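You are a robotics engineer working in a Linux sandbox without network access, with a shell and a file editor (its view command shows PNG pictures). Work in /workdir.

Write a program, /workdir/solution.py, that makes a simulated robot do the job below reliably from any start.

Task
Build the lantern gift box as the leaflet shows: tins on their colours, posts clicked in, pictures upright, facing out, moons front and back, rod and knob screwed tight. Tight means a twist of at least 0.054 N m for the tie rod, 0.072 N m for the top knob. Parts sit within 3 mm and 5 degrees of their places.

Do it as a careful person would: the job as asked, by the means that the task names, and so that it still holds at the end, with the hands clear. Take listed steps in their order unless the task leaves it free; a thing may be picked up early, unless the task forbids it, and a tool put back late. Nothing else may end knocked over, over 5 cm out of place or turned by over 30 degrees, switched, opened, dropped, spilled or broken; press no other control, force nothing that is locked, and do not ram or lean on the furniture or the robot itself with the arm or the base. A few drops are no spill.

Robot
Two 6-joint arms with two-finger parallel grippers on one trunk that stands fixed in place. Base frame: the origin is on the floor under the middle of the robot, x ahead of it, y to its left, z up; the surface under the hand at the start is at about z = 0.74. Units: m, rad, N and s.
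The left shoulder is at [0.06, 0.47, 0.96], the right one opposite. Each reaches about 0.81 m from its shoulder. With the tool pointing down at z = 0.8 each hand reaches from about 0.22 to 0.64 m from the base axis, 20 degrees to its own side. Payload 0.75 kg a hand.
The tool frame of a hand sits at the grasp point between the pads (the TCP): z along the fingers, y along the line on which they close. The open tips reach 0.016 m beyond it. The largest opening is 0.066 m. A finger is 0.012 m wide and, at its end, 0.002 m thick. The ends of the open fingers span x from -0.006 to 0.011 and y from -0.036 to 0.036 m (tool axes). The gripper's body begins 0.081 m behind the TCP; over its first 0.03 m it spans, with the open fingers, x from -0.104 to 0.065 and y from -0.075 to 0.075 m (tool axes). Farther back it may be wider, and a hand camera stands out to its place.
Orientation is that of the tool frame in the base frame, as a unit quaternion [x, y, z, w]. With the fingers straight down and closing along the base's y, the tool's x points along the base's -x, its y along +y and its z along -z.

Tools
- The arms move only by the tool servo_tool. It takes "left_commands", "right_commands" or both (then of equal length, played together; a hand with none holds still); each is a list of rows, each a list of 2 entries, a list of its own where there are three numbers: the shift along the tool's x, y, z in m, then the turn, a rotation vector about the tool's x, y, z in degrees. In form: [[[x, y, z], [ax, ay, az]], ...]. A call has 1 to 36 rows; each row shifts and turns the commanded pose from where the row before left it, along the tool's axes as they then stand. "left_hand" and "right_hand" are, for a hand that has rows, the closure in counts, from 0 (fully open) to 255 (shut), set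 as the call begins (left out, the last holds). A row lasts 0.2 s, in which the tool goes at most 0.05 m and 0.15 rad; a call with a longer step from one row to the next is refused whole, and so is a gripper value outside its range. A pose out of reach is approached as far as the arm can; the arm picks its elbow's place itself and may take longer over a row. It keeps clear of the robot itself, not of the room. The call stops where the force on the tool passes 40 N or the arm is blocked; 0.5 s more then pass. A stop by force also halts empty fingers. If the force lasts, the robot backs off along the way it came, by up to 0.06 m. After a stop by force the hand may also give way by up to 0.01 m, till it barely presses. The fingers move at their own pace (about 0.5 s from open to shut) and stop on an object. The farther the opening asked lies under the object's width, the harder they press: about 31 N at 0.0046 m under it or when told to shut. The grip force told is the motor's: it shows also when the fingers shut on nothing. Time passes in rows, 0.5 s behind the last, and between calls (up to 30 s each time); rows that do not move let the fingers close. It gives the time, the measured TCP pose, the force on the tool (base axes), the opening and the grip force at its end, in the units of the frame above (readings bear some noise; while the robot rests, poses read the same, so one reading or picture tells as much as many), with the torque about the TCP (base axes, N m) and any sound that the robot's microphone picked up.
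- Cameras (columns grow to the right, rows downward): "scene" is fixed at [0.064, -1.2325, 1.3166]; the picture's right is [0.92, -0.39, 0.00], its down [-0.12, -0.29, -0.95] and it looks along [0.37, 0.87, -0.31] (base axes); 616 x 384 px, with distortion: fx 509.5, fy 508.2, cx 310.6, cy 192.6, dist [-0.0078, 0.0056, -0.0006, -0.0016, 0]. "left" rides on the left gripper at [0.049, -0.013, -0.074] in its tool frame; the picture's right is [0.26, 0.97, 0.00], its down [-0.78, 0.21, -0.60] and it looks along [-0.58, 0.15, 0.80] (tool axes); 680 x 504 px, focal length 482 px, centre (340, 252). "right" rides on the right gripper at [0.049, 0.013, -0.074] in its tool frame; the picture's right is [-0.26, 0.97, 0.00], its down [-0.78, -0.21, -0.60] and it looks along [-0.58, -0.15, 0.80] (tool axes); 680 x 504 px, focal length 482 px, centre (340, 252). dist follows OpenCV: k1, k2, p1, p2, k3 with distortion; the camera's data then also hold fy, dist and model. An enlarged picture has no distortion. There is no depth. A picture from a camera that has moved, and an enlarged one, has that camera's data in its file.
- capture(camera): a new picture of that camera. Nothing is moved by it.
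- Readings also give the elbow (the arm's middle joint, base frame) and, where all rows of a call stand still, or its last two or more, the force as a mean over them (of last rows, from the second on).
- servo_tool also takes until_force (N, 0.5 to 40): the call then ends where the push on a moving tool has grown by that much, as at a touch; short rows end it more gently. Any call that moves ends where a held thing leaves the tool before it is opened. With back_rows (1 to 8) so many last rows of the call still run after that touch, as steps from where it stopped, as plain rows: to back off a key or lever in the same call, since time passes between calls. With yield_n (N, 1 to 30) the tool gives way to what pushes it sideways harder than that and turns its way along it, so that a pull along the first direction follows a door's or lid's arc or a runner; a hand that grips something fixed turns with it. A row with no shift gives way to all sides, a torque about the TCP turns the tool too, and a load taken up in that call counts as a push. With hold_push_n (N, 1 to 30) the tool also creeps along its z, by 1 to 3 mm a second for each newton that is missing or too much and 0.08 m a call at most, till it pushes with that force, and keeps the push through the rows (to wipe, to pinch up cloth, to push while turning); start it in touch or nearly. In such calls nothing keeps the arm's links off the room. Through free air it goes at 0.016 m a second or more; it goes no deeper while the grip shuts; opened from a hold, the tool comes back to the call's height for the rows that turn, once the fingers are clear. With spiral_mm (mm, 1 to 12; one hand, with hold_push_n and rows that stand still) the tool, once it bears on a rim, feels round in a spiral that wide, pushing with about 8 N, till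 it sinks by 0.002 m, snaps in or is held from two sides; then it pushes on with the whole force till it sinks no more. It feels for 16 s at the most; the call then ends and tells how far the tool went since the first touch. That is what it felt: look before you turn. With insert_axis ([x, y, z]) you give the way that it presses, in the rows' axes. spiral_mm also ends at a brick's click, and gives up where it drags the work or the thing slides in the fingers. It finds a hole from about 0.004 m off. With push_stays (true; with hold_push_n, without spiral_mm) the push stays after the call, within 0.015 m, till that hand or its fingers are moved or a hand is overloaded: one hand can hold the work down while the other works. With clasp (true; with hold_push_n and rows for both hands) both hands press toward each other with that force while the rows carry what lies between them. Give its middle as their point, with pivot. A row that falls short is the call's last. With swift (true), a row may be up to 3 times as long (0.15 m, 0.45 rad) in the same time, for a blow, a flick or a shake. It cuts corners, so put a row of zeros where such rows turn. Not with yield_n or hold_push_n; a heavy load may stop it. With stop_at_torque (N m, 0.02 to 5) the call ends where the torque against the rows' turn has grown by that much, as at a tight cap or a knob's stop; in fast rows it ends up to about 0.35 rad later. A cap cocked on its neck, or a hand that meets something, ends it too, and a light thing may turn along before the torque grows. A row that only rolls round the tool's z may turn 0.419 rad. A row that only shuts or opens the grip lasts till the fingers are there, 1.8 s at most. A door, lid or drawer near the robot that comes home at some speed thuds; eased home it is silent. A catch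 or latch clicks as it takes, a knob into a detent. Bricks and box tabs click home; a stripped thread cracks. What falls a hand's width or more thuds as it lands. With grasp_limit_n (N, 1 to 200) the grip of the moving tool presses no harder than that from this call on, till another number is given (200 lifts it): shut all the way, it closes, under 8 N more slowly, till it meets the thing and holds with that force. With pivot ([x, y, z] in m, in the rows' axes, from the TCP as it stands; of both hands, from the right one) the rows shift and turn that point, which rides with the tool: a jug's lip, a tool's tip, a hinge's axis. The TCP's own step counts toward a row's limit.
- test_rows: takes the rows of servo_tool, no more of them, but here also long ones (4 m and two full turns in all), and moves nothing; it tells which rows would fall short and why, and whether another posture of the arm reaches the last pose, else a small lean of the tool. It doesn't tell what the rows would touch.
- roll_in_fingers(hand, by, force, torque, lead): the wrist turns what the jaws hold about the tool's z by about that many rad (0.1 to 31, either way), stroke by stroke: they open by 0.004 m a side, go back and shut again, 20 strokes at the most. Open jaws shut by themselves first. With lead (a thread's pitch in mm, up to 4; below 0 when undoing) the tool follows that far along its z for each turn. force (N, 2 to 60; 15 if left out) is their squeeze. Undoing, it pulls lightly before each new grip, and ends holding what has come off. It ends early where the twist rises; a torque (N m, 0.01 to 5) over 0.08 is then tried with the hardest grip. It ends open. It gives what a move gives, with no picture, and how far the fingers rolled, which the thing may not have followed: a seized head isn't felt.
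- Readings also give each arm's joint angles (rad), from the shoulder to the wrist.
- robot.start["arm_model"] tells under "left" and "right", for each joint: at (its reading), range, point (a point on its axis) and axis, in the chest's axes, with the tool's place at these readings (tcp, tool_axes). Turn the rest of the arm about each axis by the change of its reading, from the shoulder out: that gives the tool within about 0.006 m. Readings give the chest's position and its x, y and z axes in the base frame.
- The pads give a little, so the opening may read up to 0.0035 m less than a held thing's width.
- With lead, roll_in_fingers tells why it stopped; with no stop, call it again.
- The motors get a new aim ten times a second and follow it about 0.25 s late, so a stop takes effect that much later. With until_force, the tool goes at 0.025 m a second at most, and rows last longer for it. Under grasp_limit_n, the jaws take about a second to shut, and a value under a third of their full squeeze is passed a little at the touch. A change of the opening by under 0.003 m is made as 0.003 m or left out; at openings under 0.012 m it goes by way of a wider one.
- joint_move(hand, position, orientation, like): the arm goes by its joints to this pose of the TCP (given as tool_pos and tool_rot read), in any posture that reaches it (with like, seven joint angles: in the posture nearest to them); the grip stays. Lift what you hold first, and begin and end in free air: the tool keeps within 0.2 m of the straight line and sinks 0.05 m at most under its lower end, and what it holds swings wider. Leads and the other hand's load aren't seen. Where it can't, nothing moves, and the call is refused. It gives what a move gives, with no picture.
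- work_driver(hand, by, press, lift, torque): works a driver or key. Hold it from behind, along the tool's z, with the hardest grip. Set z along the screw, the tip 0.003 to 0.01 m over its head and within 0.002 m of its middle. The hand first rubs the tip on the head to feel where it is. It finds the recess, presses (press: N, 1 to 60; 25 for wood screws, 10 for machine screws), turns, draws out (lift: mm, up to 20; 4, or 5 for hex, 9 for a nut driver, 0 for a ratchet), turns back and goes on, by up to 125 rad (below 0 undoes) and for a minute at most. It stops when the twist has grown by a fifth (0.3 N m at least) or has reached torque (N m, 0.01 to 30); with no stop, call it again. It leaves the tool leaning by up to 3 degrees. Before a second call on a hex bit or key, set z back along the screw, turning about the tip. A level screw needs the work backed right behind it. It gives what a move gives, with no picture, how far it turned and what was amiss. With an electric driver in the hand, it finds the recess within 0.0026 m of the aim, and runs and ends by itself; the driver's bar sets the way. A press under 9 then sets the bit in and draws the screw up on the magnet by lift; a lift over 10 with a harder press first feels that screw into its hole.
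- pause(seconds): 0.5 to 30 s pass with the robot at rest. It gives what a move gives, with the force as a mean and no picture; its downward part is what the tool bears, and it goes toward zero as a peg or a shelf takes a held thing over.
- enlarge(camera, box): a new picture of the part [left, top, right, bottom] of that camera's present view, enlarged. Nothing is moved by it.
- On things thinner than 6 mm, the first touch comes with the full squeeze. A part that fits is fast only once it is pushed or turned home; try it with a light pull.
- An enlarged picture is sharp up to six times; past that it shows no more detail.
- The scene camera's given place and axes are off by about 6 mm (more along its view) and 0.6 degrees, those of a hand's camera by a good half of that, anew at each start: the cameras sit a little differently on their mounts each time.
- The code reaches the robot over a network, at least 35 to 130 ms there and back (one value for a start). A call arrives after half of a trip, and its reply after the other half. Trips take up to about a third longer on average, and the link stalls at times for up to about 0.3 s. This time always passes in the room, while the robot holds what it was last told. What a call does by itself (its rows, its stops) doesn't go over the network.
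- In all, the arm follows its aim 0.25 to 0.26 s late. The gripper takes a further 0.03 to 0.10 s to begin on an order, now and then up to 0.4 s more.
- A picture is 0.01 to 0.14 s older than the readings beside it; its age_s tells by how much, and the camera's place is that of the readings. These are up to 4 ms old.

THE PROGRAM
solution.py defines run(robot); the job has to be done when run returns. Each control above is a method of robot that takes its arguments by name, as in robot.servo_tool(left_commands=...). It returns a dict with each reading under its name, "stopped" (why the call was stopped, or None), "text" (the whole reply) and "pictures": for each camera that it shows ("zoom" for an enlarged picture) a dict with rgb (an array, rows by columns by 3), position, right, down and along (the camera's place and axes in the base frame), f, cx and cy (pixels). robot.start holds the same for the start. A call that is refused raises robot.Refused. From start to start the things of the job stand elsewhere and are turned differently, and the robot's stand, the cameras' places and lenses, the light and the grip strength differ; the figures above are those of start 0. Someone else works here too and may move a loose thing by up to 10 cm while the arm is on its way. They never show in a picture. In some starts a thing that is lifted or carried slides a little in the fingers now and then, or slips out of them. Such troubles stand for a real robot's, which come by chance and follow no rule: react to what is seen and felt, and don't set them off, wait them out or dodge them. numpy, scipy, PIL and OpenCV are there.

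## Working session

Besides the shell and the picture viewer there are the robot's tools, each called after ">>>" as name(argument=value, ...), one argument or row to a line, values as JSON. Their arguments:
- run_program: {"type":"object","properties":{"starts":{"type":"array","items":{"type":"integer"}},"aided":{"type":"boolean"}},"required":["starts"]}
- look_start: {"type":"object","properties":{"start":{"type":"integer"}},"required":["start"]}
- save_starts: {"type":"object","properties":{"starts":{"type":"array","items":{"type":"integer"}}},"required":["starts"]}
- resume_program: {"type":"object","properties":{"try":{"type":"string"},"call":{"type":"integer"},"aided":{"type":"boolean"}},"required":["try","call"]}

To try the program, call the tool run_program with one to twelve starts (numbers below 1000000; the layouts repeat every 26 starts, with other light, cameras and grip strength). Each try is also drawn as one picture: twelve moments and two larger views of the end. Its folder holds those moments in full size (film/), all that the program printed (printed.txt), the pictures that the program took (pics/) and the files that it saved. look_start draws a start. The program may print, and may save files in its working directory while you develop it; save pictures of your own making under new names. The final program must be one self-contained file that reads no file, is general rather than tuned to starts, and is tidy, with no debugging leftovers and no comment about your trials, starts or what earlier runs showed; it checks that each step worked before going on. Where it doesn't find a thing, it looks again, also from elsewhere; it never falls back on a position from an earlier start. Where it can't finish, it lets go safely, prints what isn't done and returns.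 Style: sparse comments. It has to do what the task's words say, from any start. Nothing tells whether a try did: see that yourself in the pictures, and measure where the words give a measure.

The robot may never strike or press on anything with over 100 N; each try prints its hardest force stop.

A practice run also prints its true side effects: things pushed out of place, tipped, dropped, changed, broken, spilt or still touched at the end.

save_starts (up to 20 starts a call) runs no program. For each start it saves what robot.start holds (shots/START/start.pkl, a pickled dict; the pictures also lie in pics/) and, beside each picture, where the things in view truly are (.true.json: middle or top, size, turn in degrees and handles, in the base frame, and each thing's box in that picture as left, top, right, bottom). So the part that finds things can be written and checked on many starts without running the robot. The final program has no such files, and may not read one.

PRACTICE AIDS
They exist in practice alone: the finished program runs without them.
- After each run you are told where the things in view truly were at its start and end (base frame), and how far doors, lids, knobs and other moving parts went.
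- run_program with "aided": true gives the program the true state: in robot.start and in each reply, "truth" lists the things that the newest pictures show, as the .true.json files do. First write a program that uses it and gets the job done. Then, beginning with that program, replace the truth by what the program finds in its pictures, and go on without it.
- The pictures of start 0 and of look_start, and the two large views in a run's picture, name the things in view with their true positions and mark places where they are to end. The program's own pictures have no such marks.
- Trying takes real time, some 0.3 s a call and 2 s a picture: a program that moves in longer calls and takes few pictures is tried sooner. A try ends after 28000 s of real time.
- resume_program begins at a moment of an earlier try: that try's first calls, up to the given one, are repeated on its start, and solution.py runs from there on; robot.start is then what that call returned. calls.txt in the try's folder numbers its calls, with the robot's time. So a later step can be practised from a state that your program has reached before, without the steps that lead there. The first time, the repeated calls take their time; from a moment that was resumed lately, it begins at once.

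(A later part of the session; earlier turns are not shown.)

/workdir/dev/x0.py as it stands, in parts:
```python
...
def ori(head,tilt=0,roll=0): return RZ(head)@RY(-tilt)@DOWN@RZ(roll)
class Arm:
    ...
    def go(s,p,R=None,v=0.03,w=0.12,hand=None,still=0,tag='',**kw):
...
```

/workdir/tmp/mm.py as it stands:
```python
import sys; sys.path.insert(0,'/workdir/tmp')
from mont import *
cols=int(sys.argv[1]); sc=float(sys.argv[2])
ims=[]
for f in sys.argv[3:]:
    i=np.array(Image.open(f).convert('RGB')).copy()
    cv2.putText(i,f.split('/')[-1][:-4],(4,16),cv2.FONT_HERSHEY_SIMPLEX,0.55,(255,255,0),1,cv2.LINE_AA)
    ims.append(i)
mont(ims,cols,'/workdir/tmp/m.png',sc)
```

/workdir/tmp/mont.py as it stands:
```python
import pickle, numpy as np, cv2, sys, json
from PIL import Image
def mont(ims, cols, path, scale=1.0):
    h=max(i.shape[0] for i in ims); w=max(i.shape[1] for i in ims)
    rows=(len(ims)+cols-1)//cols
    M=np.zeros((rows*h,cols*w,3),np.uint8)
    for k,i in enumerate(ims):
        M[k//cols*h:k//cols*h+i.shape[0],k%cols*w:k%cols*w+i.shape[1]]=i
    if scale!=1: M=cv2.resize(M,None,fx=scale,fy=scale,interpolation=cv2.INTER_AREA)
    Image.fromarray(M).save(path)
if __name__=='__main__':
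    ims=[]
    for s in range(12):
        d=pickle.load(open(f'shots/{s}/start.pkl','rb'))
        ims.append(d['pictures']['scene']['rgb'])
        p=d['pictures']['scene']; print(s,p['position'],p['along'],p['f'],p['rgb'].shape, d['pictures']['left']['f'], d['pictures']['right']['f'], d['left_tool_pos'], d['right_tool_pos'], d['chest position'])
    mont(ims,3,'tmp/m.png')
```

```bash
cd /workdir; sed -n '1,20p' runs/005_start0/printed.txt | cut -c1-200; grep '^ left' runs/005_start0/printed.txt | sed 's/stop None pics \[\]//; s/ left//' | head -42
```

```text
 left t 1.0 cmd [0.36 0.2  1.02] err [-1.5  2.7  0.9] rot [0.23 0.34 0.23] F [-4.7  4.5 -2. ] stop None pics []
time: 1.0
left_tool_pos: [0.3585, 0.2027, 1.0209]
left_tool_rot: [-0.002, 1.0, 0.002, -0.003]
left_wrist_force: [-4.7, 4.5, -2.0]
left_torque: [0.06, 0.09, -0.06]
left_opening: 0.0659
left_grasp_force: 0.0
left_joint angles: [0.73, 0.15, 0.0, 1.511, 0.002, 1.487, 0.731]
left_elbow: [0.1369, 0.401, 1.2481]
right_tool_pos: [0.2784, -0.0731, 1.0663]
right_tool_rot: [-0.004, 1.0, -0.009, -0.005]
right_wrist_force: [0.4, 0.4, 0.6]
right_torque: [-0.07, -0.01, -0.02]
right_opening: 0.0659
right_grasp_force: 0.0
right_joint angles: [1.066, 0.358, 0.0, 1.059, 0.002, 1.745, 1.059]
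right_elbow: [0.138, -0.3292, 1.2201]
left joints allow a turn about the tool's z of: [3.665, -2.269]
chest position: [-0.0, 0.0, 0.9601]
 t 1.0 cmd [0.36 0.2  1.02] err [-1.5  2.7  0.9] rot [0.23 0.34 0.23] F [-4.7  4.5 -2. ] 
 t 2.5 cmd [0.36 0.2  1.02] err [-1.   2.2  1.1] rot [0.23 0.23 0.23] F [-5.1  5.2 -2.5] 
 t 3.9 cmd [0.36 0.2  1.02] err [-0.8  1.8  1.4] rot [0.11 0.23 0.23] F [-3.6  4.7 -1.7] 
 t 4.8 cmd [0.361 0.2   1.02 ] err [-1.4  1.8  0.9] rot [0.23 0.23 0.23] F [-4.6  4.7 -2.1] 
 t 5.6 cmd [0.362 0.2   1.02 ] err [-1.5  0.7  1.1] rot [0.11 0.11 0.23] F [-5.9  4.5 -2.6] 
 t 6.4 cmd [0.363 0.2   1.02 ] err [-2.   0.3  0.3] rot [0.23 0.23 0.23] F [-5.2  4.2 -2.2] 
 t 7.3 cmd [0.364 0.2   1.02 ] err [-2.5 -0.2  0.3] rot [0.11 0.11 0.23] F [-5.7  3.4 -2.2] 
 t 8.1 cmd [0.365 0.2   1.02 ] err [-3.1 -0.3 -0.3] rot [0.23 0.23 0.23] F [-6.2  3.9 -3.1] 
 t 9.0 cmd [0.366 0.2   1.02 ] err [-3.6 -0.1 -0.4] rot [0.23 0.23 0.23] F [-5.6  4.7 -2.1] 
 t 9.8 cmd [0.367 0.2   1.02 ] err [-3.5 -0.9  0.8] rot [0.11 0.11 0.23] F [-6.3  4.5 -2.1] 
 t 10.7 cmd [0.368 0.2   1.02 ] err [-3.7 -1.6  0.7] rot [0.11 0.11 0.23] F [-5.8  4.4 -2.9] 
 t 11.5 cmd [0.367 0.2   1.02 ] err [-2.6 -1.6  0.8] rot [0.11 0.11 0.23] F [-5.   3.9 -2.3] 
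 t 12.3 cmd [0.366 0.2   1.02 ] err [-1.5 -1.7  0.8] rot [0.11 0.11 0.23] F [-2.2  0.4 -0.2] 
 t 13.2 cmd [0.365 0.2   1.02 ] err [-0.2 -1.8  0.8] rot [0.   0.   0.23] F [ 0.8 -2.   1.3] 
 t 14.1 cmd [0.364 0.2   1.02 ] err [ 0.7 -2.1  0.7] rot [0.   0.   0.23] F [ 0.4 -2.2  0.7] 
 t 14.9 cmd [0.363 0.2   1.02 ] err [ 1.9 -1.7  0.3] rot [0.   0.   0.23] F [ 3.6 -3.3  1.6] 
 t 15.8 cmd [0.362 0.2   1.02 ] err [ 2.1 -1.3 -0.7] rot [0.11 0.11 0.23] F [ 4.5 -3.4  2.2] 
 t 16.6 cmd [0.361 0.2   1.02 ] err [ 2.7 -1.2 -1. ] rot [0.23 0.23 0.23] F [ 5.  -5.   2.3] 
 t 17.4 cmd [0.36 0.2  1.02] err [ 2.9 -0.2 -3.2] rot [0.34 0.46 0.23] F [ 6.5 -4.2  2.2] 
 t 18.3 cmd [0.359 0.2   1.02 ] err [ 3.2  0.  -3.8] rot [0.34 0.46 0.34] F [ 6.6 -4.6  2.5] 
 t 19.1 cmd [0.358 0.2   1.02 ] err [ 3.5  0.2 -3.5] rot [0.34 0.46 0.34] F [ 6.3 -4.8  1.3] 
 t 19.9 cmd [0.357 0.2   1.02 ] err [ 3.3 -0.6 -4. ] rot [0.34 0.46 0.34] F [ 6.9 -4.6  1.8] 
 t 20.8 cmd [0.356 0.2   1.02 ] err [ 3.8 -0.4 -3.5] rot [0.34 0.46 0.34] F [ 7.  -4.5  1.5] 
 t 21.6 cmd [0.356 0.201 1.02 ] err [ 3.  -0.8 -2.8] rot [0.34 0.46 0.34] F [ 6.  -5.2  1.8] 
 t 22.5 cmd [0.356 0.202 1.02 ] err [ 2.1 -0.8 -3.3] rot [0.34 0.46 0.34] F [ 6.6 -5.7  2.7] 
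 t 23.3 cmd [0.356 0.203 1.02 ] err [ 1.7 -1.4 -3.6] rot [0.34 0.46 0.34] F [ 6.1 -5.1  2.6] 
 t 24.2 cmd [0.356 0.204 1.02 ] err [ 1.7 -2.4 -3.6] rot [0.34 0.46 0.34] F [ 5.6 -5.4  1.3] 
 t 25.0 cmd [0.356 0.205 1.02 ] err [ 1.4 -3.2 -3.7] rot [0.34 0.46 0.34] F [ 4.5 -5.6  1.9] 
 t 25.9 cmd [0.356 0.206 1.02 ] err [ 0.7 -3.4 -4.2] rot [0.34 0.46 0.23] F [ 4.7 -5.5  2.5] 
 t 26.7 cmd [0.356 0.207 1.02 ] err [ 0.4 -4.1 -3.3] rot [0.34 0.46 0.23] F [ 6.1 -5.4  1.4] 
 t 27.5 cmd [0.356 0.208 1.02 ] err [ 0.2 -3.3 -3.6] rot [0.34 0.46 0.23] F [ 5.  -5.7  1.1] 
 t 28.4 cmd [0.356 0.208 1.019] err [ 0.5 -3.2 -2.9] rot [0.34 0.46 0.23] F [ 4.9 -6.   2.2] 
 t 29.2 cmd [0.356 0.208 1.018] err [ 0.6 -3.1 -1.9] rot [0.34 0.46 0.23] F [ 4.9 -6.4  2.4] 
 t 30.0 cmd [0.356 0.208 1.017] err [ 0.5 -2.6 -2.3] rot [0.34 0.46 0.23] F [ 5.7 -6.6  1.1] 
 t 30.9 cmd [0.356 0.208 1.016] err [ 0.8 -2.8 -1.8] rot [0.34 0.34 0.23] F [ 4.2 -5.2  1.6] 
 t 31.7 cmd [0.356 0.208 1.015] err [ 0.  -2.5 -2.8] rot [0.46 0.34 0.23] F [ 5.7 -5.6  1.4] 
 t 32.6 cmd [0.356 0.208 1.014] err [ 0.1 -2.5 -1.9] rot [0.34 0.34 0.23] F [ 5.1 -4.8  0.2] 
 t 33.4 cmd [0.356 0.208 1.013] err [ 0.4 -2.8 -2.2] rot [0.23 0.23 0.23] F [ 4.  -4.8  1.5] 
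 t 34.2 cmd [0.356 0.208 1.012] err [-0.2 -2.3 -3.3] rot [0.34 0.34 0.23] F [ 5.8 -5.8  1.8] 
 t 35.1 cmd [0.356 0.208 1.013] err [-0.2 -2.1 -4.3] rot [0.46 0.34 0.23] F [ 3.7 -3.5  0.3] 
 t 35.9 cmd [0.356 0.208 1.014] err [-0.4 -1.6 -5.1] rot [0.46 0.34 0.23] F [ 3.9 -2.2 -1. ] 
 t 36.7 cmd [0.356 0.208 1.015] err [-0.9 -1.1 -6. ] rot [0.57 0.57 0.23] F [ 0.5 -1.8 -1.8] 
```

```bash
cd /workdir; cat >> dev/x0.py <<'E'
class Kin:
    def __init__(s,start,side):
        m=start['arm_model'][side]; s.idx=[0,1,3,4,5,6]
        c=np.array(start['chest position']); A=np.array(start['chest axes']).T
        s.at=np.array(m['at'])[s.idx]; s.rng=np.array(m['range'])[s.idx]
        s.pt=np.array(m['point'])[s.idx]@A.T+c; s.ax=np.array(m['axis'])[s.idx]@A.T
        s.ax/=np.linalg.norm(s.ax,axis=1)[:,None]
        s.tcp=A@np.array(m['tcp'])+c; s.tR=Rot.from_matrix(A@np.array(m['tool_axes']).T).as_matrix()
    def fk(s,q,jac=False):
        R=np.eye(3); t=np.zeros(3); P=[];Ax=[]
        for i in range(6):
            P.append(R@s.pt[i]+t); Ax.append(R@s.ax[i])
            Q=Rot.from_rotvec(s.ax[i]*(q[i]-s.at[i])).as_matrix()
            t=t+R@(s.pt[i]-Q@s.pt[i]); R=R@Q
        p=R@s.tcp+t; R=R@s.tR
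        if not jac: return p,R
        return p,R,np.array([np.r_[np.cross(a,p-o),a] for a,o in zip(Ax,P)]).T
    def ik(s,p,R,q):
        q=np.array(q,float)
        for i in range(60):
            a,B,J=s.fk(q,True); e=np.r_[p-a,Rot.from_matrix(R@B.T).as_rotvec()]
            if np.abs(e).max()<1e-6: break
            d=np.linalg.solve(J.T@J+1e-5*np.eye(6),J.T@e); q=np.clip(q+d*min(1,0.3/np.abs(d).max()),s.rng[:,0],s.rng[:,1])
        return q,np.abs(e).max()
def proj(pic,P):
    d=np.array(P)-pic['position']; z=d@pic['along']
    return np.stack([pic['cx']+pic['f']*(d@pic['right'])/z,pic['cy']+pic['f']*(d@pic['down'])/z],-1)
def zoom(robot,side,pic,P,k):
    u,v=proj(pic,P); w,h=340/k,252/k
    u=np.clip(u,w,680-w); v=np.clip(v,h,504-h)
    return robot.enlarge(camera=side,box=[int(u-w),int(v-h),int(u+w),int(v+h)])['pictures']['zoom']
def cap(robot,side): return robot.capture(camera=side)['pictures'][side]
E
cat > tmp/t.py <<'E'
import pickle,sys; sys.path.insert(0,'dev')
from x0 import *
st=pickle.load(open('shots/0/start.pkl','rb'))
for side in ('left','right'):
    K=Kin(st,side); p,R=K.fk(np.zeros(6)); print(p,R)
    p,R,J=K.fk(np.zeros(6),True); print(J)
K=Kin(st,'left'); print(K.fk(np.array([0.728, 0.138, 1.539, 0.0, 1.484, 0.73])))
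for a in [([0.45,0.25,0.97],ori(0,0)),([0.45,0.2,0.97],ori(-20,10)),([0.5,0.25,1.0],ori(-20,35,150)),([0.36,0.2,0.86],ori(-10,30)),([0.52,0.33,1.0],ori(-60,20))]:
    print(K.ik(*a,K.at))
K=Kin(st,'right')
for a in [([0.45,-0.05,0.88],ori(45,10)),([0.5,-0.07,0.9],ori(45,35,150)),([0.42,-0.1,0.82],ori(45,35)),([0.42,-0.25,0.86],ori(20,0)),([0.55,-0.3,0.86],ori(10,10))]:
    print(K.ik(*a,K.at))
E
python3 tmp/t.py
cat dev/x0.py > solution.py; cat >> solution.py <<'E'
def run(robot):
    L=Arm(robot,'left'); R=Arm(robot,'right')
    L.go([0.40,0.25,0.97],ori(0,0),still=2); p=cap(robot,'left')
    zoom(robot,'left',p,[0.522,0.248,0.897],4); zoom(robot,'left',p,[0.447,0.25,0.80],2.5)
    L.go([0.42,0.3,1.03],ori(0,0))
    L.go([0.52,0.24,1.0],ori(-20,35,150),still=2); p=cap(robot,'left')
    zoom(robot,'left',p,[0.522,0.248,0.897],4); zoom(robot,'left',p,[0.63,0.25,0.8],2.5)
    L.go([0.42,0.3,1.03],ori(0,0))
    L.go([0.33,0.25,0.86],ori(0,30),still=2); p=cap(robot,'left')
    zoom(robot,'left',p,[0.447,0.25,0.79],2.5); zoom(robot,'left',p,[0.522,0.248,0.88],3)
    L.go([0.33,0.3,1.0],ori(0,30))
    L.go([0.44,0.36,0.99],ori(0,30),still=2); p=cap(robot,'left')
    zoom(robot,'left',p,[0.522,0.352,0.95],4)
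    L.go([0.35,0.4,1.05],ori(0,0))
    R.go([0.45,-0.08,0.88],ori(45,10),still=2); p=cap(robot,'right')
    zoom(robot,'right',p,[0.548,-0.011,0.77],4); zoom(robot,'right',p,[0.498,-0.061,0.77],4)
    R.go([0.52,-0.05,0.92],ori(45,35,150),still=2); p=cap(robot,'right')
    zoom(robot,'right',p,[0.548,-0.011,0.77],4); zoom(robot,'right',p,[0.498,-0.061,0.77],4)
    R.go([0.40,-0.1,0.92],ori(45,0))
    R.go([0.40,-0.04,0.82],ori(20,30),still=2); p=cap(robot,'right')
    zoom(robot,'right',p,[0.548,-0.011,0.77],4)
    R.go([0.38,-0.1,0.92],ori(45,0))
    R.go([0.38,-0.27,0.88],ori(10,0),still=2); p=cap(robot,'right')
    R.go([0.55,-0.3,0.88],ori(10,10),still=2); p=cap(robot,'right')
    R.go([0.36,-0.35,0.88],ori(10,10))
    R.go([0.36,-0.35,0.79],ori(10,35),still=2); p=cap(robot,'right')
E
```

```text
[0.1196 0.47   1.7598] [[ 1.      0.0007 -0.0006]
 [-0.0007  1.     -0.    ]
 [ 0.0006  0.      1.    ]]
[[-0.      0.7997  0.4997 -0.0001  0.1997 -0.    ]
 [-0.0596 -0.     -0.      0.0001  0.      0.0001]
 [-0.     -0.0596 -0.      0.      0.0001  0.    ]
 [ 0.      0.      0.     -0.0002 -0.0001 -0.0002]
 [ 0.      1.      1.     -0.      1.     -0.    ]
 [-1.      0.      0.     -1.     -0.     -1.    ]]
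[ 0.1195 -0.47    1.7598] [[ 1.     -0.0007 -0.0008]
 [ 0.0007  1.     -0.0001]
 [ 0.0008  0.0001  1.    ]]
[[-0.      0.7997  0.4997 -0.      0.1997 -0.    ]
 [ 0.0595  0.      0.     -0.     -0.     -0.0001]
 [ 0.     -0.0595  0.0001 -0.      0.0001 -0.    ]
 [ 0.     -0.     -0.     -0.      0.     -0.    ]
 [ 0.      1.      1.     -0.      1.     -0.0001]
 [ 1.      0.     -0.      1.      0.0001  1.    ]]
(array([0.3547, 0.2074, 1.0175]), array([[-0.9999, -0.0027, -0.0137],
       [-0.0028,  0.9999,  0.0131],
       [ 0.0137,  0.0131, -0.9998]]))
(array([0.5135, 0.3276, 1.4281, 0.0005, 1.3864, 0.5127]), np.float64(6.647241090895761e-10))
(array([ 0.6254,  0.3064,  1.4704, -0.0506,  1.1978,  0.2901]), np.float64(5.547140247141868e-10))
(array([ 0.4984,  0.1082,  1.7613, -0.1385,  0.6703, -2.3873]), np.float64(7.454881156832016e-11))
(array([ 0.8972,  0.1758,  2.1799, -0.7589,  0.5005,  1.3457]), np.float64(1.4264264214247646e-09))
(array([ 0.1876,  0.2684,  1.4556,  0.2813,  1.1984, -0.9343]), np.float64(7.949838565224354e-10))
(array([ 0.8247,  0.7373,  1.0534, -0.0073,  1.1774,  0.0408]), np.float64(6.275897315721757e-09))
(array([0.7264, 0.5442, 1.4466, 0.0667, 0.5411, 2.5118]), np.float64(1.8896572920652037e-07))
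(array([ 0.8029,  0.4827,  1.8848, -0.0608,  0.1644,  0.0737]), np.float64(3.6255539398455383e-07))
(array([0.5485, 0.379 , 1.7426, 0.0003, 1.0207, 0.1985]), np.float64(5.623737475701773e-09))
(array([ 0.3452,  0.5675,  1.4307, -0.0354,  0.9725,  0.1874]), np.float64(2.623736716778069e-08))
```

>>> run_program(
  starts=[0],
)

```text
start 0: the program ran to its end; ended at 51 s after 39 calls; force stops 0; side effects: none; picture: runs/006_start0/film.png
truly, at the start (base frame, m): lantern base middle [0.548, -0.011, 0.76], turned -102.0 degrees; tea tin middle [0.447, 0.213, 0.799], turned -90.0 degrees; tea tin middle [0.447, 0.349, 0.799], turned -90.0 degrees; tea tin middle [0.447, 0.145, 0.799], turned -90.0 degrees; tea tin middle [0.447, 0.281, 0.799], turned -90.0 degrees; moon panel middle [0.602, 0.316, 0.815], turned -90.0 degrees; blossom panel middle [0.602, 0.18, 0.815], turned -90.0 degrees; moon panel middle [0.665, 0.316, 0.815], turned -90.0 degrees; blossom panel middle [0.665, 0.18, 0.815], turned -90.0 degrees; large roof middle [0.635, -0.305, 0.775], turned -91.0 degrees; small roof middle [0.428, -0.205, 0.766], turned 127.0 degrees; corner post middle [0.522, 0.3, 0.825], turned -90.0 degrees; corner post middle [0.522, 0.248, 0.825], turned -90.0 degrees; corner post middle [0.522, 0.196, 0.825], turned -90.0 degrees; corner post middle [0.522, 0.144, 0.825], turned -90.0 degrees; tie rod middle [0.522, 0.352, 0.852], turned -90.0 degrees
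truly, at the end (base frame, m): lantern base middle [0.548, -0.011, 0.76], turned -102.0 degrees; tea tin middle [0.447, 0.213, 0.799], turned -90.0 degrees; tea tin middle [0.447, 0.349, 0.799], turned -90.0 degrees; tea tin middle [0.447, 0.145, 0.799], turned -90.0 degrees; tea tin middle [0.447, 0.281, 0.799], turned -90.0 degrees; moon panel middle [0.602, 0.316, 0.815], turned -90.0 degrees; blossom panel middle [0.602, 0.18, 0.815], turned -90.0 degrees; moon panel middle [0.665, 0.316, 0.815], turned -90.0 degrees; blossom panel middle [0.665, 0.18, 0.815], turned -90.0 degrees; large roof middle [0.635, -0.305, 0.775], turned -91.0 degrees; small roof middle [0.428, -0.205, 0.766], turned 127.0 degrees; corner post middle [0.522, 0.3, 0.825], turned -90.0 degrees; corner post middle [0.522, 0.248, 0.825], turned -90.0 degrees; corner post middle [0.522, 0.196, 0.825], turned -90.0 degrees; corner post middle [0.522, 0.144, 0.825], turned -90.0 degrees; tie rod middle [0.522, 0.352, 0.852], turned -90.0 degrees
 left t 1.6 cmd [0.4  0.25 0.97] err [-2.1 -1.2  1.9] rot [-0.23  0.    0.23] F [-3.4  1.   0.6] stop None pics []
 left t 3.3 cmd [0.42 0.3  1.03] err [-0.7 -1.6 -8.8] rot [0.34 1.26 0.23] F [ 0.4 -0.6 -3.8] stop None pics []
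 left t 9.3 cmd [0.52 0.24 1.  ] err [-3.3 -1.2  0.2] rot [-0.26  0.41 -0.02] F [-5.6  1.1  0.2] stop None pics []
 left t 15.4 cmd [0.42 0.3  1.03] err [ 2.  -2.3 -3. ] rot [ 0.23  0.46 -0.8 ] F [ 6.8 -3.4  1.6] stop None pics []
 left t 17.9 cmd [0.33 0.25 0.86] err [ 4.1 -1.3  5.8] rot [-0.4  -0.85  0.6 ] F [ 1.5 -0.8  3.3] stop None pics []
 left t 19.9 cmd [0.33 0.3  1.  ] err [-1.7 -0.3 -5.9] rot [0.47 0.2  0.01] F [-1.4 -1.  -4.1] stop None pics []
 left t 21.9 cmd [0.44 0.36 0.99] err [-5.2 -1.2 -2. ] rot [-0.14  0.34  0.08] F [-4.7  0.9 -0.9] stop None pics []
 left t 23.9 cmd [0.35 0.4  1.05] err [-1.  -1.1 -4.2] rot [-0.23  0.57 -0.23] F [ 0.  -1.7 -2. ] stop None pics []
 right t 26.7 cmd [ 0.45 -0.08  0.88] err [-3.   0.3  1.4] rot [ 0.11  0.62 -0.48] F [-7.1 -7.2  0. ] stop None pics []
 right t 32.6 cmd [ 0.52 -0.05  0.92] err [ -1.4  -3.3 -11.7] rot [-0.55  1.41  0.08] F [-2.6 -1.2 -2.7] stop None pics []
 right t 38.3 cmd [ 0.4  -0.1   0.92] err [ 1.2  0.9 -7.4] rot [-0.05  0.72 -0.69] F [ 8.   8.1 -0.1] stop None pics []
 right t 40.5 cmd [ 0.4  -0.04  0.82] err [2.3 3.9 6.8] rot [ 0.53 -0.15 -0.08] F [0.9 0.3 2.7] stop None pics []
 right t 42.7 cmd [ 0.38 -0.1   0.92] err [-1.8  0.3 -7.6] rot [-0.77  0.67 -0.23] F [-1.9 -1.7 -2.6] stop None pics []
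 right t 44.9 cmd [ 0.38 -0.27  0.88] err [-1.7  3.8 -4.2] rot [0.41 0.61 0.21] F [ 6.4  4.2 -1.6] stop None pics []
 right t 47.5 cmd [ 0.55 -0.3   0.88] err [-5.5  1.3 -1.6] rot [ 0.8   0.74 -0.13] F [-8.2 -2.4  0. ] stop None pics []
 right t 49.6 cmd [ 0.36 -0.35  0.88] err [ 0.5  1.5 -1.7] rot [0.8  0.51 0.09] F [ 5.6  1.1 -1. ] stop None pics []
 right t 51.0 cmd [ 0.36 -0.35  0.79] err [ 2.5  3.8 33. ] rot [-0.34  7.71 -0.73] F [0.8 0.2 1. ] stop None pics []
```

```bash
cd /workdir; ls runs/006_start0/pics/*.png | xargs -n1 basename | tr '\n' ' '; python3 tmp/mm.py 3 0.95 $(ls runs/006_start0/pics/*.png | sed -n '4,12p')
```

```text
000_left.png 000_right.png 000_scene.png 002_left.png 003_zoom.png 004_zoom.png 008_left.png 009_zoom.png 010_zoom.png 014_left.png 015_zoom.png 016_zoom.png 020_left.png 021_zoom.png 024_right.png 025_zoom.png 027_zoom.png 030_right.png 031_zoom.png 032_zoom.png 036_right.png 037_zoom.png 041_right.png 043_right.png 047_right.png 
```

View /workdir/tmp/m.png

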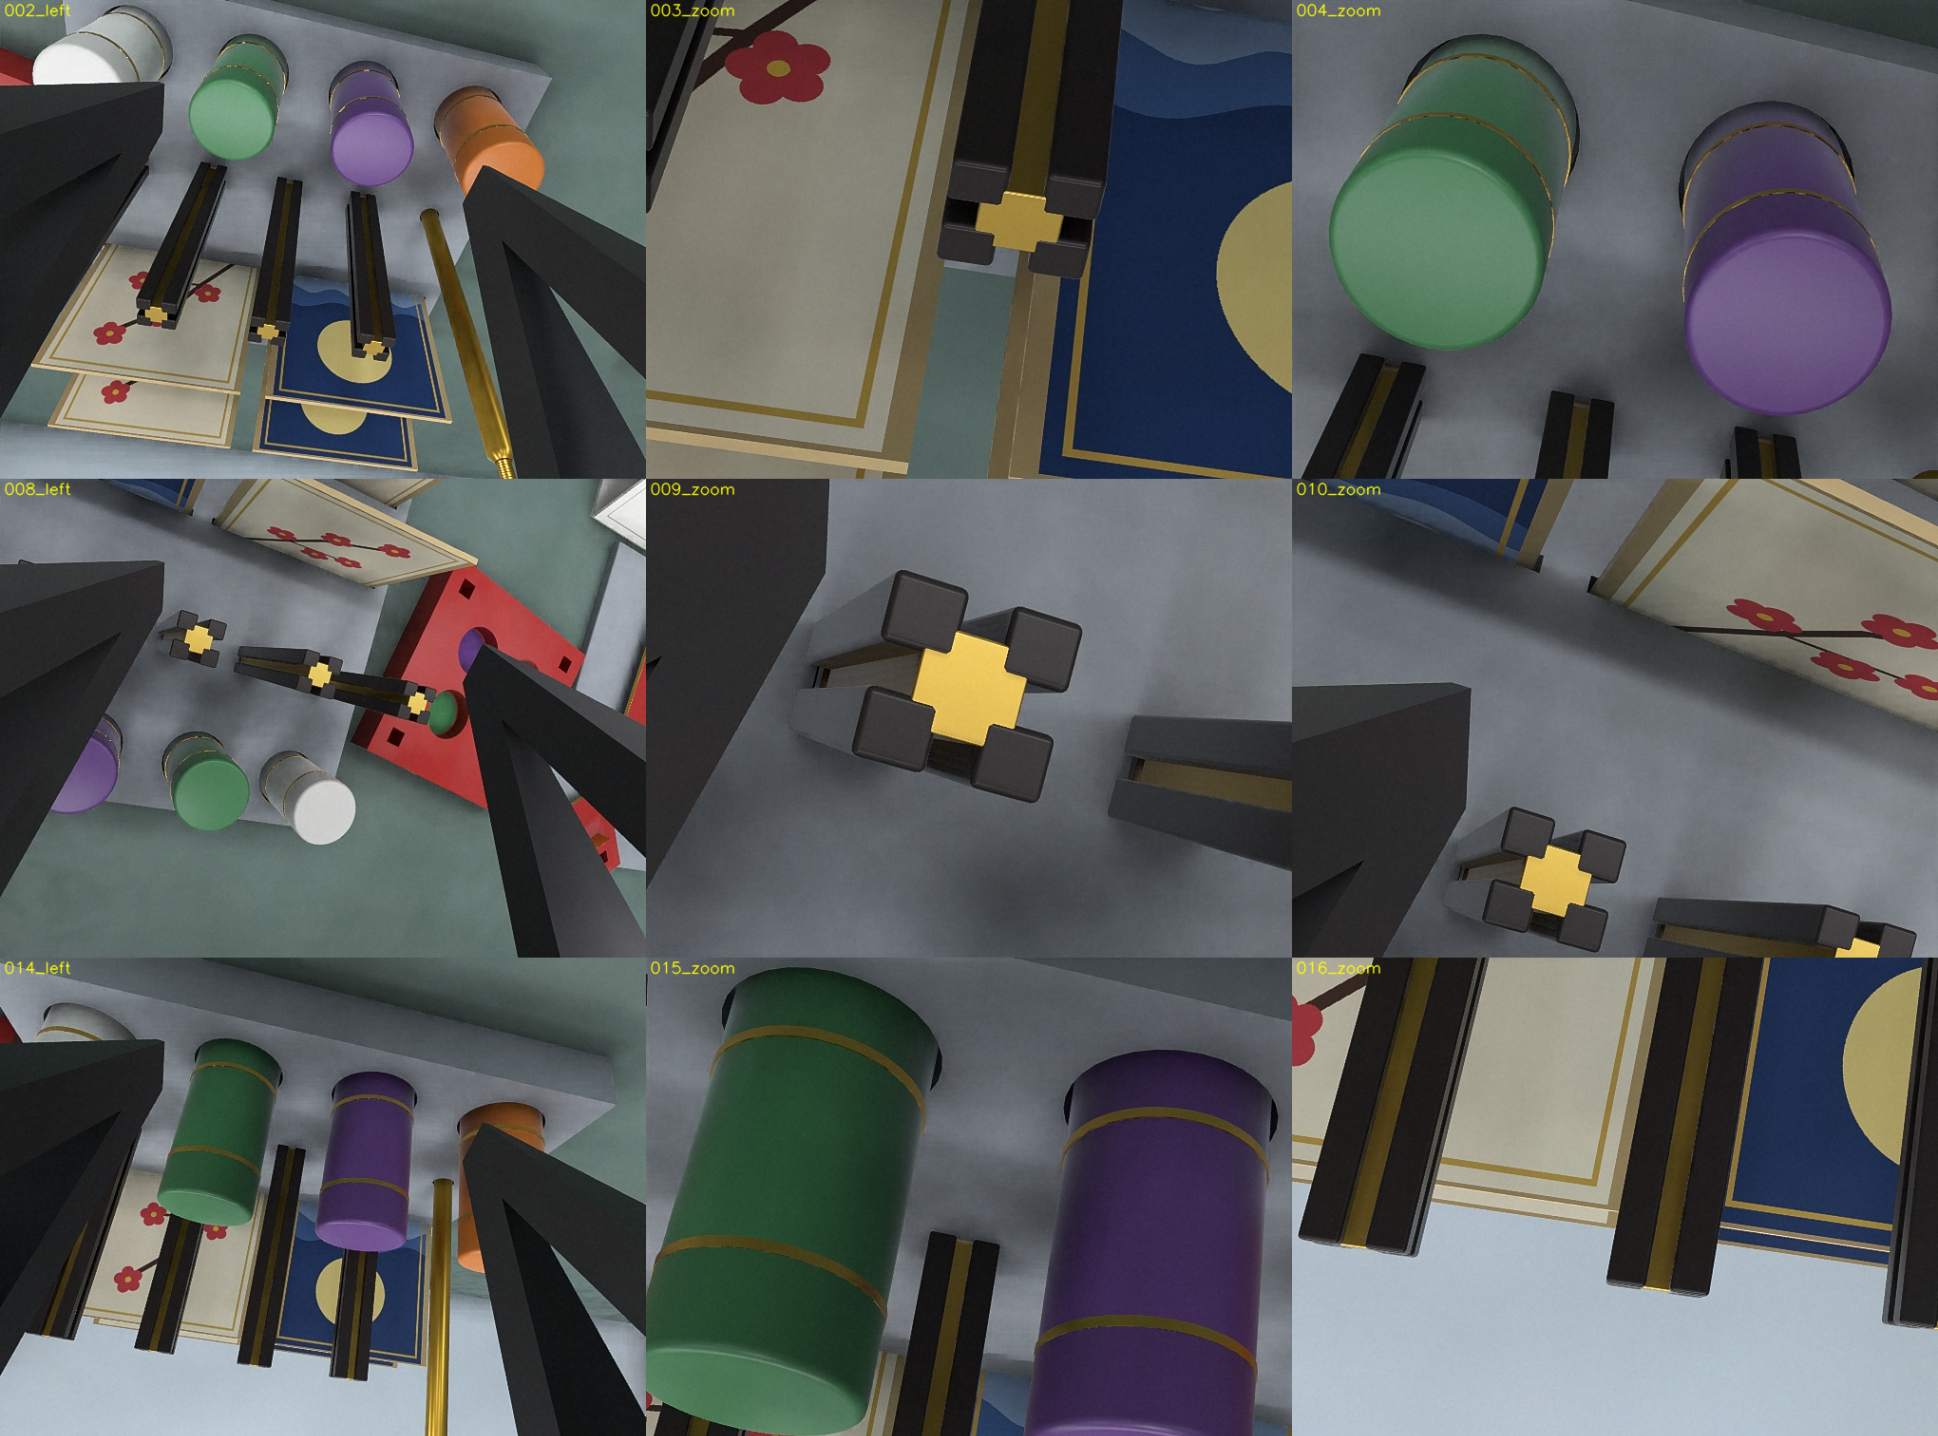

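```bash
cd /workdir; python3 tmp/mm.py 3 0.95 $(ls runs/006_start0/pics/*.png | sed -n '14,25p')
```

```text
(no output)
```

View /workdir/tmp/m.png

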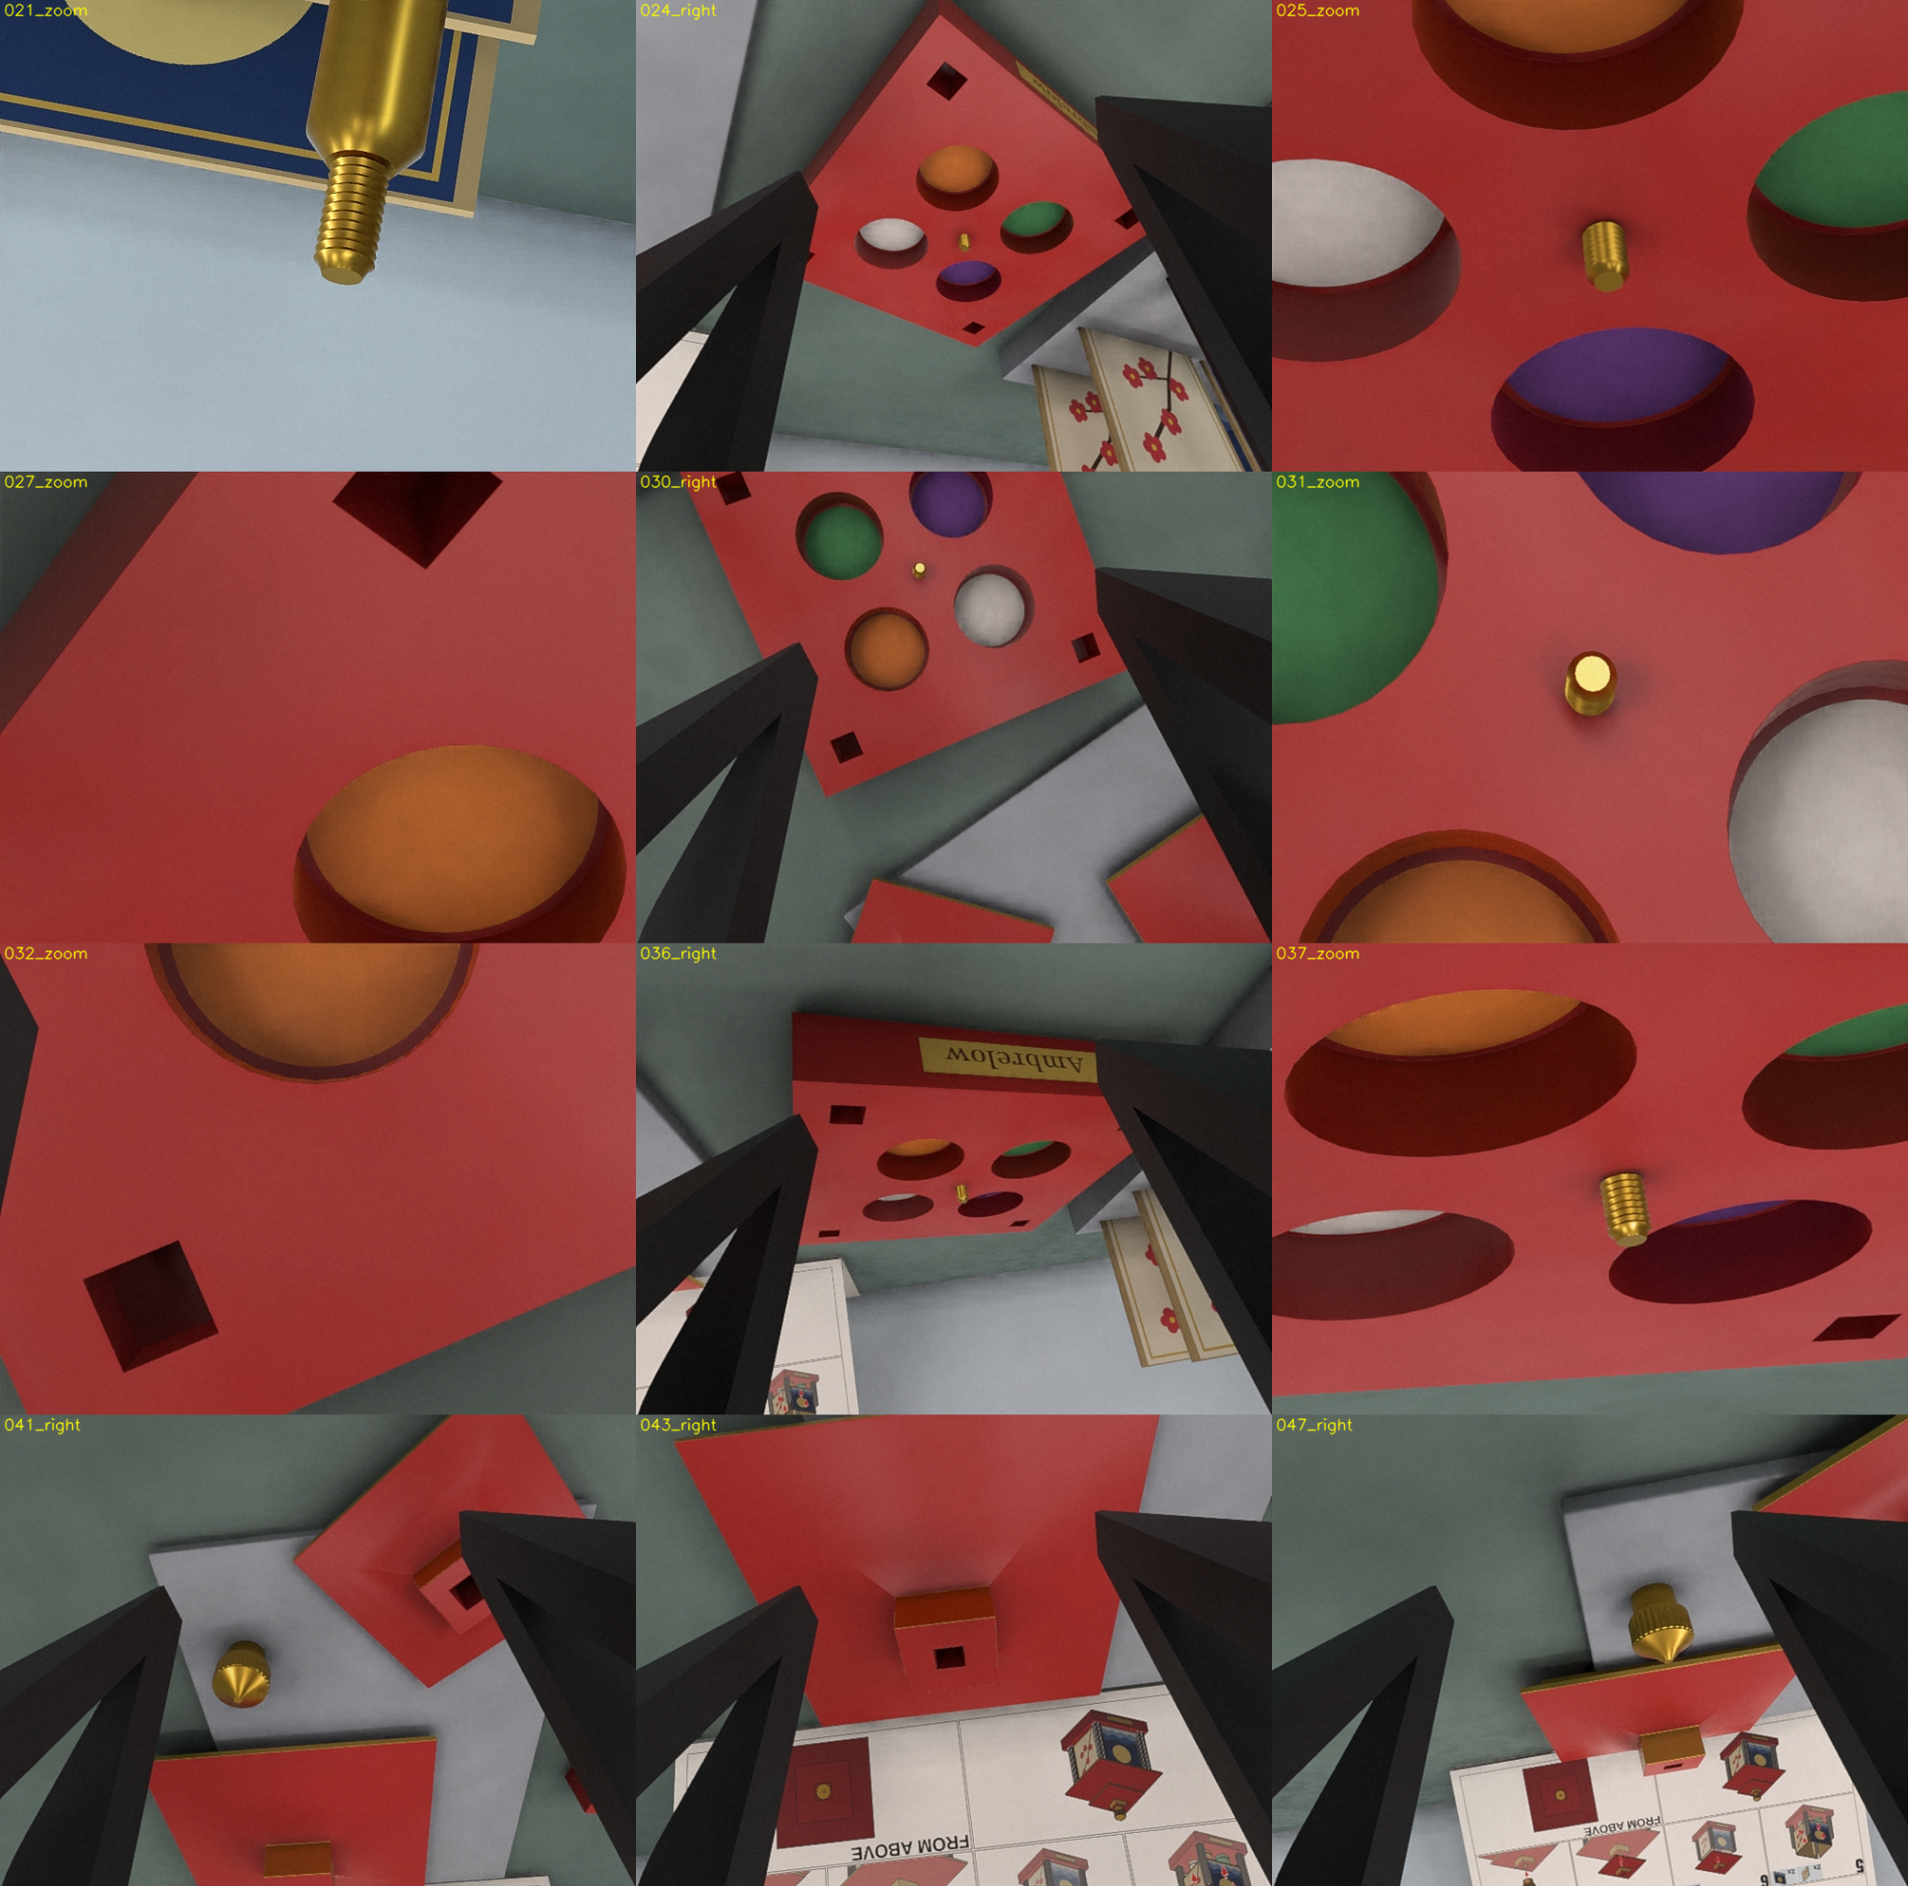

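```bash
cd /workdir; cat > dev/meas.py <<'E'
"""offline helpers: load pictures, click-based bundle adjustment"""
import json, numpy as np, cv2
from PIL import Image
from scipy.spatial.transform import Rotation as Rot
from scipy.optimize import least_squares
np.set_printoptions(precision=4, suppress=True, linewidth=200)
def load(path):
    d=json.load(open(path+'.json')); d['rgb']=np.array(Image.open(path+'.png').convert('RGB'))
    for k in ('position','right','down','along'): d[k]=np.array(d[k])
    return d
def campose(d):
    T=np.eye(4); T[:3,:3]=Rot.from_matrix(np.c_[d['right'],d['down'],d['along']]).as_matrix(); T[:3,3]=d['position']; return T
def bump(T,x):
    T=T.copy(); T[:3,3]+=x[:3]; T[:3,:3]=Rot.from_rotvec(x[3:6]).as_matrix()@T[:3,:3]; return T
def pose(p,yaw):
    T=np.eye(4); T[:3,:3]=Rot.from_euler('z',yaw,degrees=True).as_matrix(); T[:3,3]=p; return T
def prj(d,T,P,fs=1):
    c=(P-T[:3,3])@T[:3,:3]; return c[...,:2]/c[...,2:]*d['f']*fs+[d['cx']-.5,d['cy']-.5]
def seg(a,b,n=30,m=.06):
    a=np.array(a,float);b=np.array(b,float); t=np.linspace(m,1-m,n)[:,None]
    return a+(b-a)*t, np.tile((b-a)/np.linalg.norm(b-a),(n,1))
def ring(c,r,n=60):
    t=np.arange(n)*2*np.pi/n; return np.array(c)+r*np.c_[np.cos(t),np.sin(t),0*t], np.c_[-np.sin(t),np.cos(t),0*t]
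def square(c,h,n=12):
    k=[(1,1),(-1,1),(-1,-1),(1,-1)]
    return [seg(np.array(c)+[k[i][0]*h,k[i][1]*h,0],np.array(c)+[k[(i+1)%4][0]*h,k[(i+1)%4][1]*h,0],n,.12) for i in range(4)]
def search(img,uv,n,R):
    t=np.arange(-R-1,R+1.01,.5); tg=np.c_[-n[:,1],n[:,0]]
    pr=0
    for s in (-2,-1,0,1,2):
        xy=(uv[:,None]+t[None,:,None]*n[:,None]+s*tg[:,None]).astype(np.float32)
        pr=pr+cv2.remap(img,xy[...,0],xy[...,1],cv2.INTER_LINEAR,borderMode=cv2.BORDER_REPLICATE)/5
    g=np.linalg.norm(pr[:,2:]-pr[:,:-2],axis=2); t=t[1:-1]
    sc=g*np.exp(-.5*(t/R)**2); k=np.clip(sc.argmax(1),1,len(t)-2); i=np.arange(len(k))
    a,b,c=g[i,k-1],g[i,k],g[i,k+1]; ok=(b>=a)&(b>=c)&(b>3)
    return t[k]+.25*(a-c)/np.minimum(a-2*b+c,-1e-6), ok
def adjust(views,cams,model,par,free,ranges=(6,4,3,2,2),draw='tmp/m.png',fixcam=(),cols=3,sc=1):
    """views: (picture, camera index, filter)"""
    imgs=[cv2.GaussianBlur(v[0]['rgb'].astype(np.float32),(0,0),.7) for v in views]
    def unpack(x):
        p=dict(par); p.update({k:x[i] for i,k in enumerate(free)})
        return p,[bump(T,x[len(free)+6*i:][:6]*(i not in fixcam)) for i,T in enumerate(cams)]
    x=np.r_[[par[k] for k in free],np.zeros(6*len(cams))]
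    def pts(p,C,v):
        E=model(p,C[v[1]][:3,3],v); return np.vstack([e[0] for e in E]),np.vstack([e[1] for e in E])
    for R in ranges:
        p,C=unpack(x); obs=[]
        for v,im in zip(views,imgs):
            P,T=pts(p,C,v); uv=prj(v[0],C[v[1]],P,p.get('fs',1)); t=prj(v[0],C[v[1]],P+1e-4*T,p.get('fs',1))-uv; t/=np.linalg.norm(t,axis=1)[:,None]
            n=np.c_[-t[:,1],t[:,0]]; o,ok=search(im,uv,n,R*(v[0]['f']/482)**.7)
            ok&=(uv>4).all(1)&(uv<np.array(im.shape[1::-1])-4).all(1)
            obs.append((uv+o[:,None]*n,n,ok))
        def res(x):
            p,C=unpack(x)
            return np.concatenate([((prj(v[0],C[v[1]],pts(p,C,v)[0],p.get('fs',1))-o)*n).sum(1)[ok] for v,(o,n,ok) in zip(views,obs)]+[x[len(free):]*.1])
        s=least_squares(res,x,loss='cauchy',f_scale=R/5,x_scale=1e-3,max_nfev=15); x=s.x
    p,C=unpack(x); print('median res',np.median(np.abs(s.fun)),{k:round(p[k]*1000,2) for k in free})
    out=[]
    for v in views:
        im=v[0]['rgb'].copy()
        for u in prj(v[0],C[v[1]],pts(p,C,v)[0],p.get('fs',1)):
            if np.abs(u).max()<3000: cv2.circle(im,(int(u[0]*16),int(u[1]*16)),12,(0,255,255),-1,cv2.LINE_AA,4)
        out.append(im)
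    import sys; sys.path.insert(0,'/workdir/tmp'); from mont import mont
    mont(out,cols,draw,sc)
    return p,C
def pnp(d,T,P,uv):
    s=least_squares(lambda x:np.r_[(prj(d,bump(T,x),np.array(P,float))-uv).ravel(),x*1],np.zeros(6)); return bump(T,s.x)
def err(d,T):
    A=campose(d); return (T[:3,3]-A[:3,3])*1000,np.degrees(Rot.from_matrix(T[:3,:3]@A[:3,:3].T).as_rotvec())
E
cat > tmp/mbase.py <<'E'
import sys; sys.path.insert(0,'dev')
from meas import *
D='runs/006_start0/pics/'
B=pose([0.548,-0.011,0.74],-102); W=lambda P:np.array(P)@B[:3,:3].T+B[:3,3]
def m(u,v,c,r): return (u/0.947-680*c,v/0.947-504*r)
H=.03;s=.063;w=.03
a=load(D+'024_right');b=load(D+'030_right');c=load(D+'036_right')
cams=[pnp(a,campose(a),W([[s,-s,H],[-s,s,H],[.085,-.085,H],[-.085,.085,H],[-s,-s,H],[w,w,H]]),[m(958,82,1,0),m(985,331,1,0),m(952,14,1,0),m(989,350,1,0),m(1143,219,1,0),m(902,246,1,0)]),
 pnp(b,campose(b),W([[s,-s,H],[s,s,H],[-s,-s,H],[.085,-.085,H],[-w,w,H]]),[m(857,756,1,1),m(1099,655,1,1),m(743,494,1,1),m(836,806,1,1),m(962,503,1,1)]),
 pnp(c,campose(c),W([[s,-s,H],[s,s,H],[-s,s,H],[.085,-.085,H],[.085,-.085,0],[-w,-w,H]]),[m(858,1128,1,2),m(839,1248,1,2),m(1032,1238,1,2),m(804,1094,1,2),m(802,1024,1,2),m(1044,1172,1,2)])]
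def model(p,eye,v):
    E=square([0,0,p['H']],.085,40)
    for i in (1,-1):
        for j in (1,-1):
            E+=square([i*p['s'],j*p['s'],p['H']],p['a'],8)+[ring([i*p['w'],j*p['w'],p['H']],p['r'])]
            if v[1]==1: E+=[ring([i*p['w'],j*p['w'],p['H']-p['d']],p['rd'])]
            elif v[0]['f']>500:
                P,T=ring([i*p['w'],j*p['w'],p['H']-p['d']],p['rd']); E+=[(P[10:30],T[10:30])]
    if v[0]['f']>500: E+=[ring([0,0,p['sh']],p['sr'],20)]
    if v[1]==2:
        E+=[seg([.085,-.085,0],[-.085,-.085,0]),seg([.085,-.085,0],[.085,-.085,p['H']],10),seg([p['lw'],-.0853,p['l0']],[-p['lw'],-.0853,p['l0']]),seg([p['lw'],-.0853,p['l1']],[-p['lw'],-.0853,p['l1']]),seg([p['lw'],-.0853,p['l0']],[p['lw'],-.0853,p['l1']],8)]
    return [(W(P),T@B[:3,:3].T) for P,T in E]
par=dict(H=H,s=s,w=w,a=.0055,r=.021,d=.014,rd=.019,sh=.0405,sr=.002,fs=1,lw=.04,l0=.007,l1=.023)
V=[(a,0),(b,1),(c,2)]
par,cams=adjust(V,cams,model,par,['H','s','w','a','r'],ranges=(8,6,4,3))
V+=[(load(D+n+'_zoom'),k) for n,k in (('025',0),('027',0),('031',1),('032',1),('037',2))]
par,cams=adjust(V,cams,model,par,list(par),ranges=(5,4,3,2,1.5),sc=.8)
for d,T in zip((a,b,c),cams): print(err(d,T))
E
python3 tmp/mbase.py
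```

```text
median res 0.10219311091782902 {'H': np.float64(29.94), 's': np.float64(65.95), 'w': np.float64(28.98), 'a': np.float64(6.18), 'r': np.float64(20.61)}
median res 0.1253545065768148 {'H': np.float64(29.96), 's': np.float64(65.99), 'w': np.float64(29.0), 'a': np.float64(6.27), 'r': np.float64(20.73), 'd': np.float64(13.7), 'rd': np.float64(18.98), 'sh': np.float64(39.04), 'sr': np.float64(2.02), 'fs': np.float64(1000.28), 'lw': np.float64(40.11), 'l0': np.float64(6.8), 'l1': np.float64(23.01)}
(array([0.0855, 2.8046, 0.5762]), array([ 0.612 ,  0.7314, -2.0674]))
(array([ 1.9039, -3.4877, -0.7704]), array([ 0.7546,  1.006 , -1.9858]))
(array([1.1493, 2.6151, 0.8914]), array([ 1.0003,  0.6629, -2.0364]))
```

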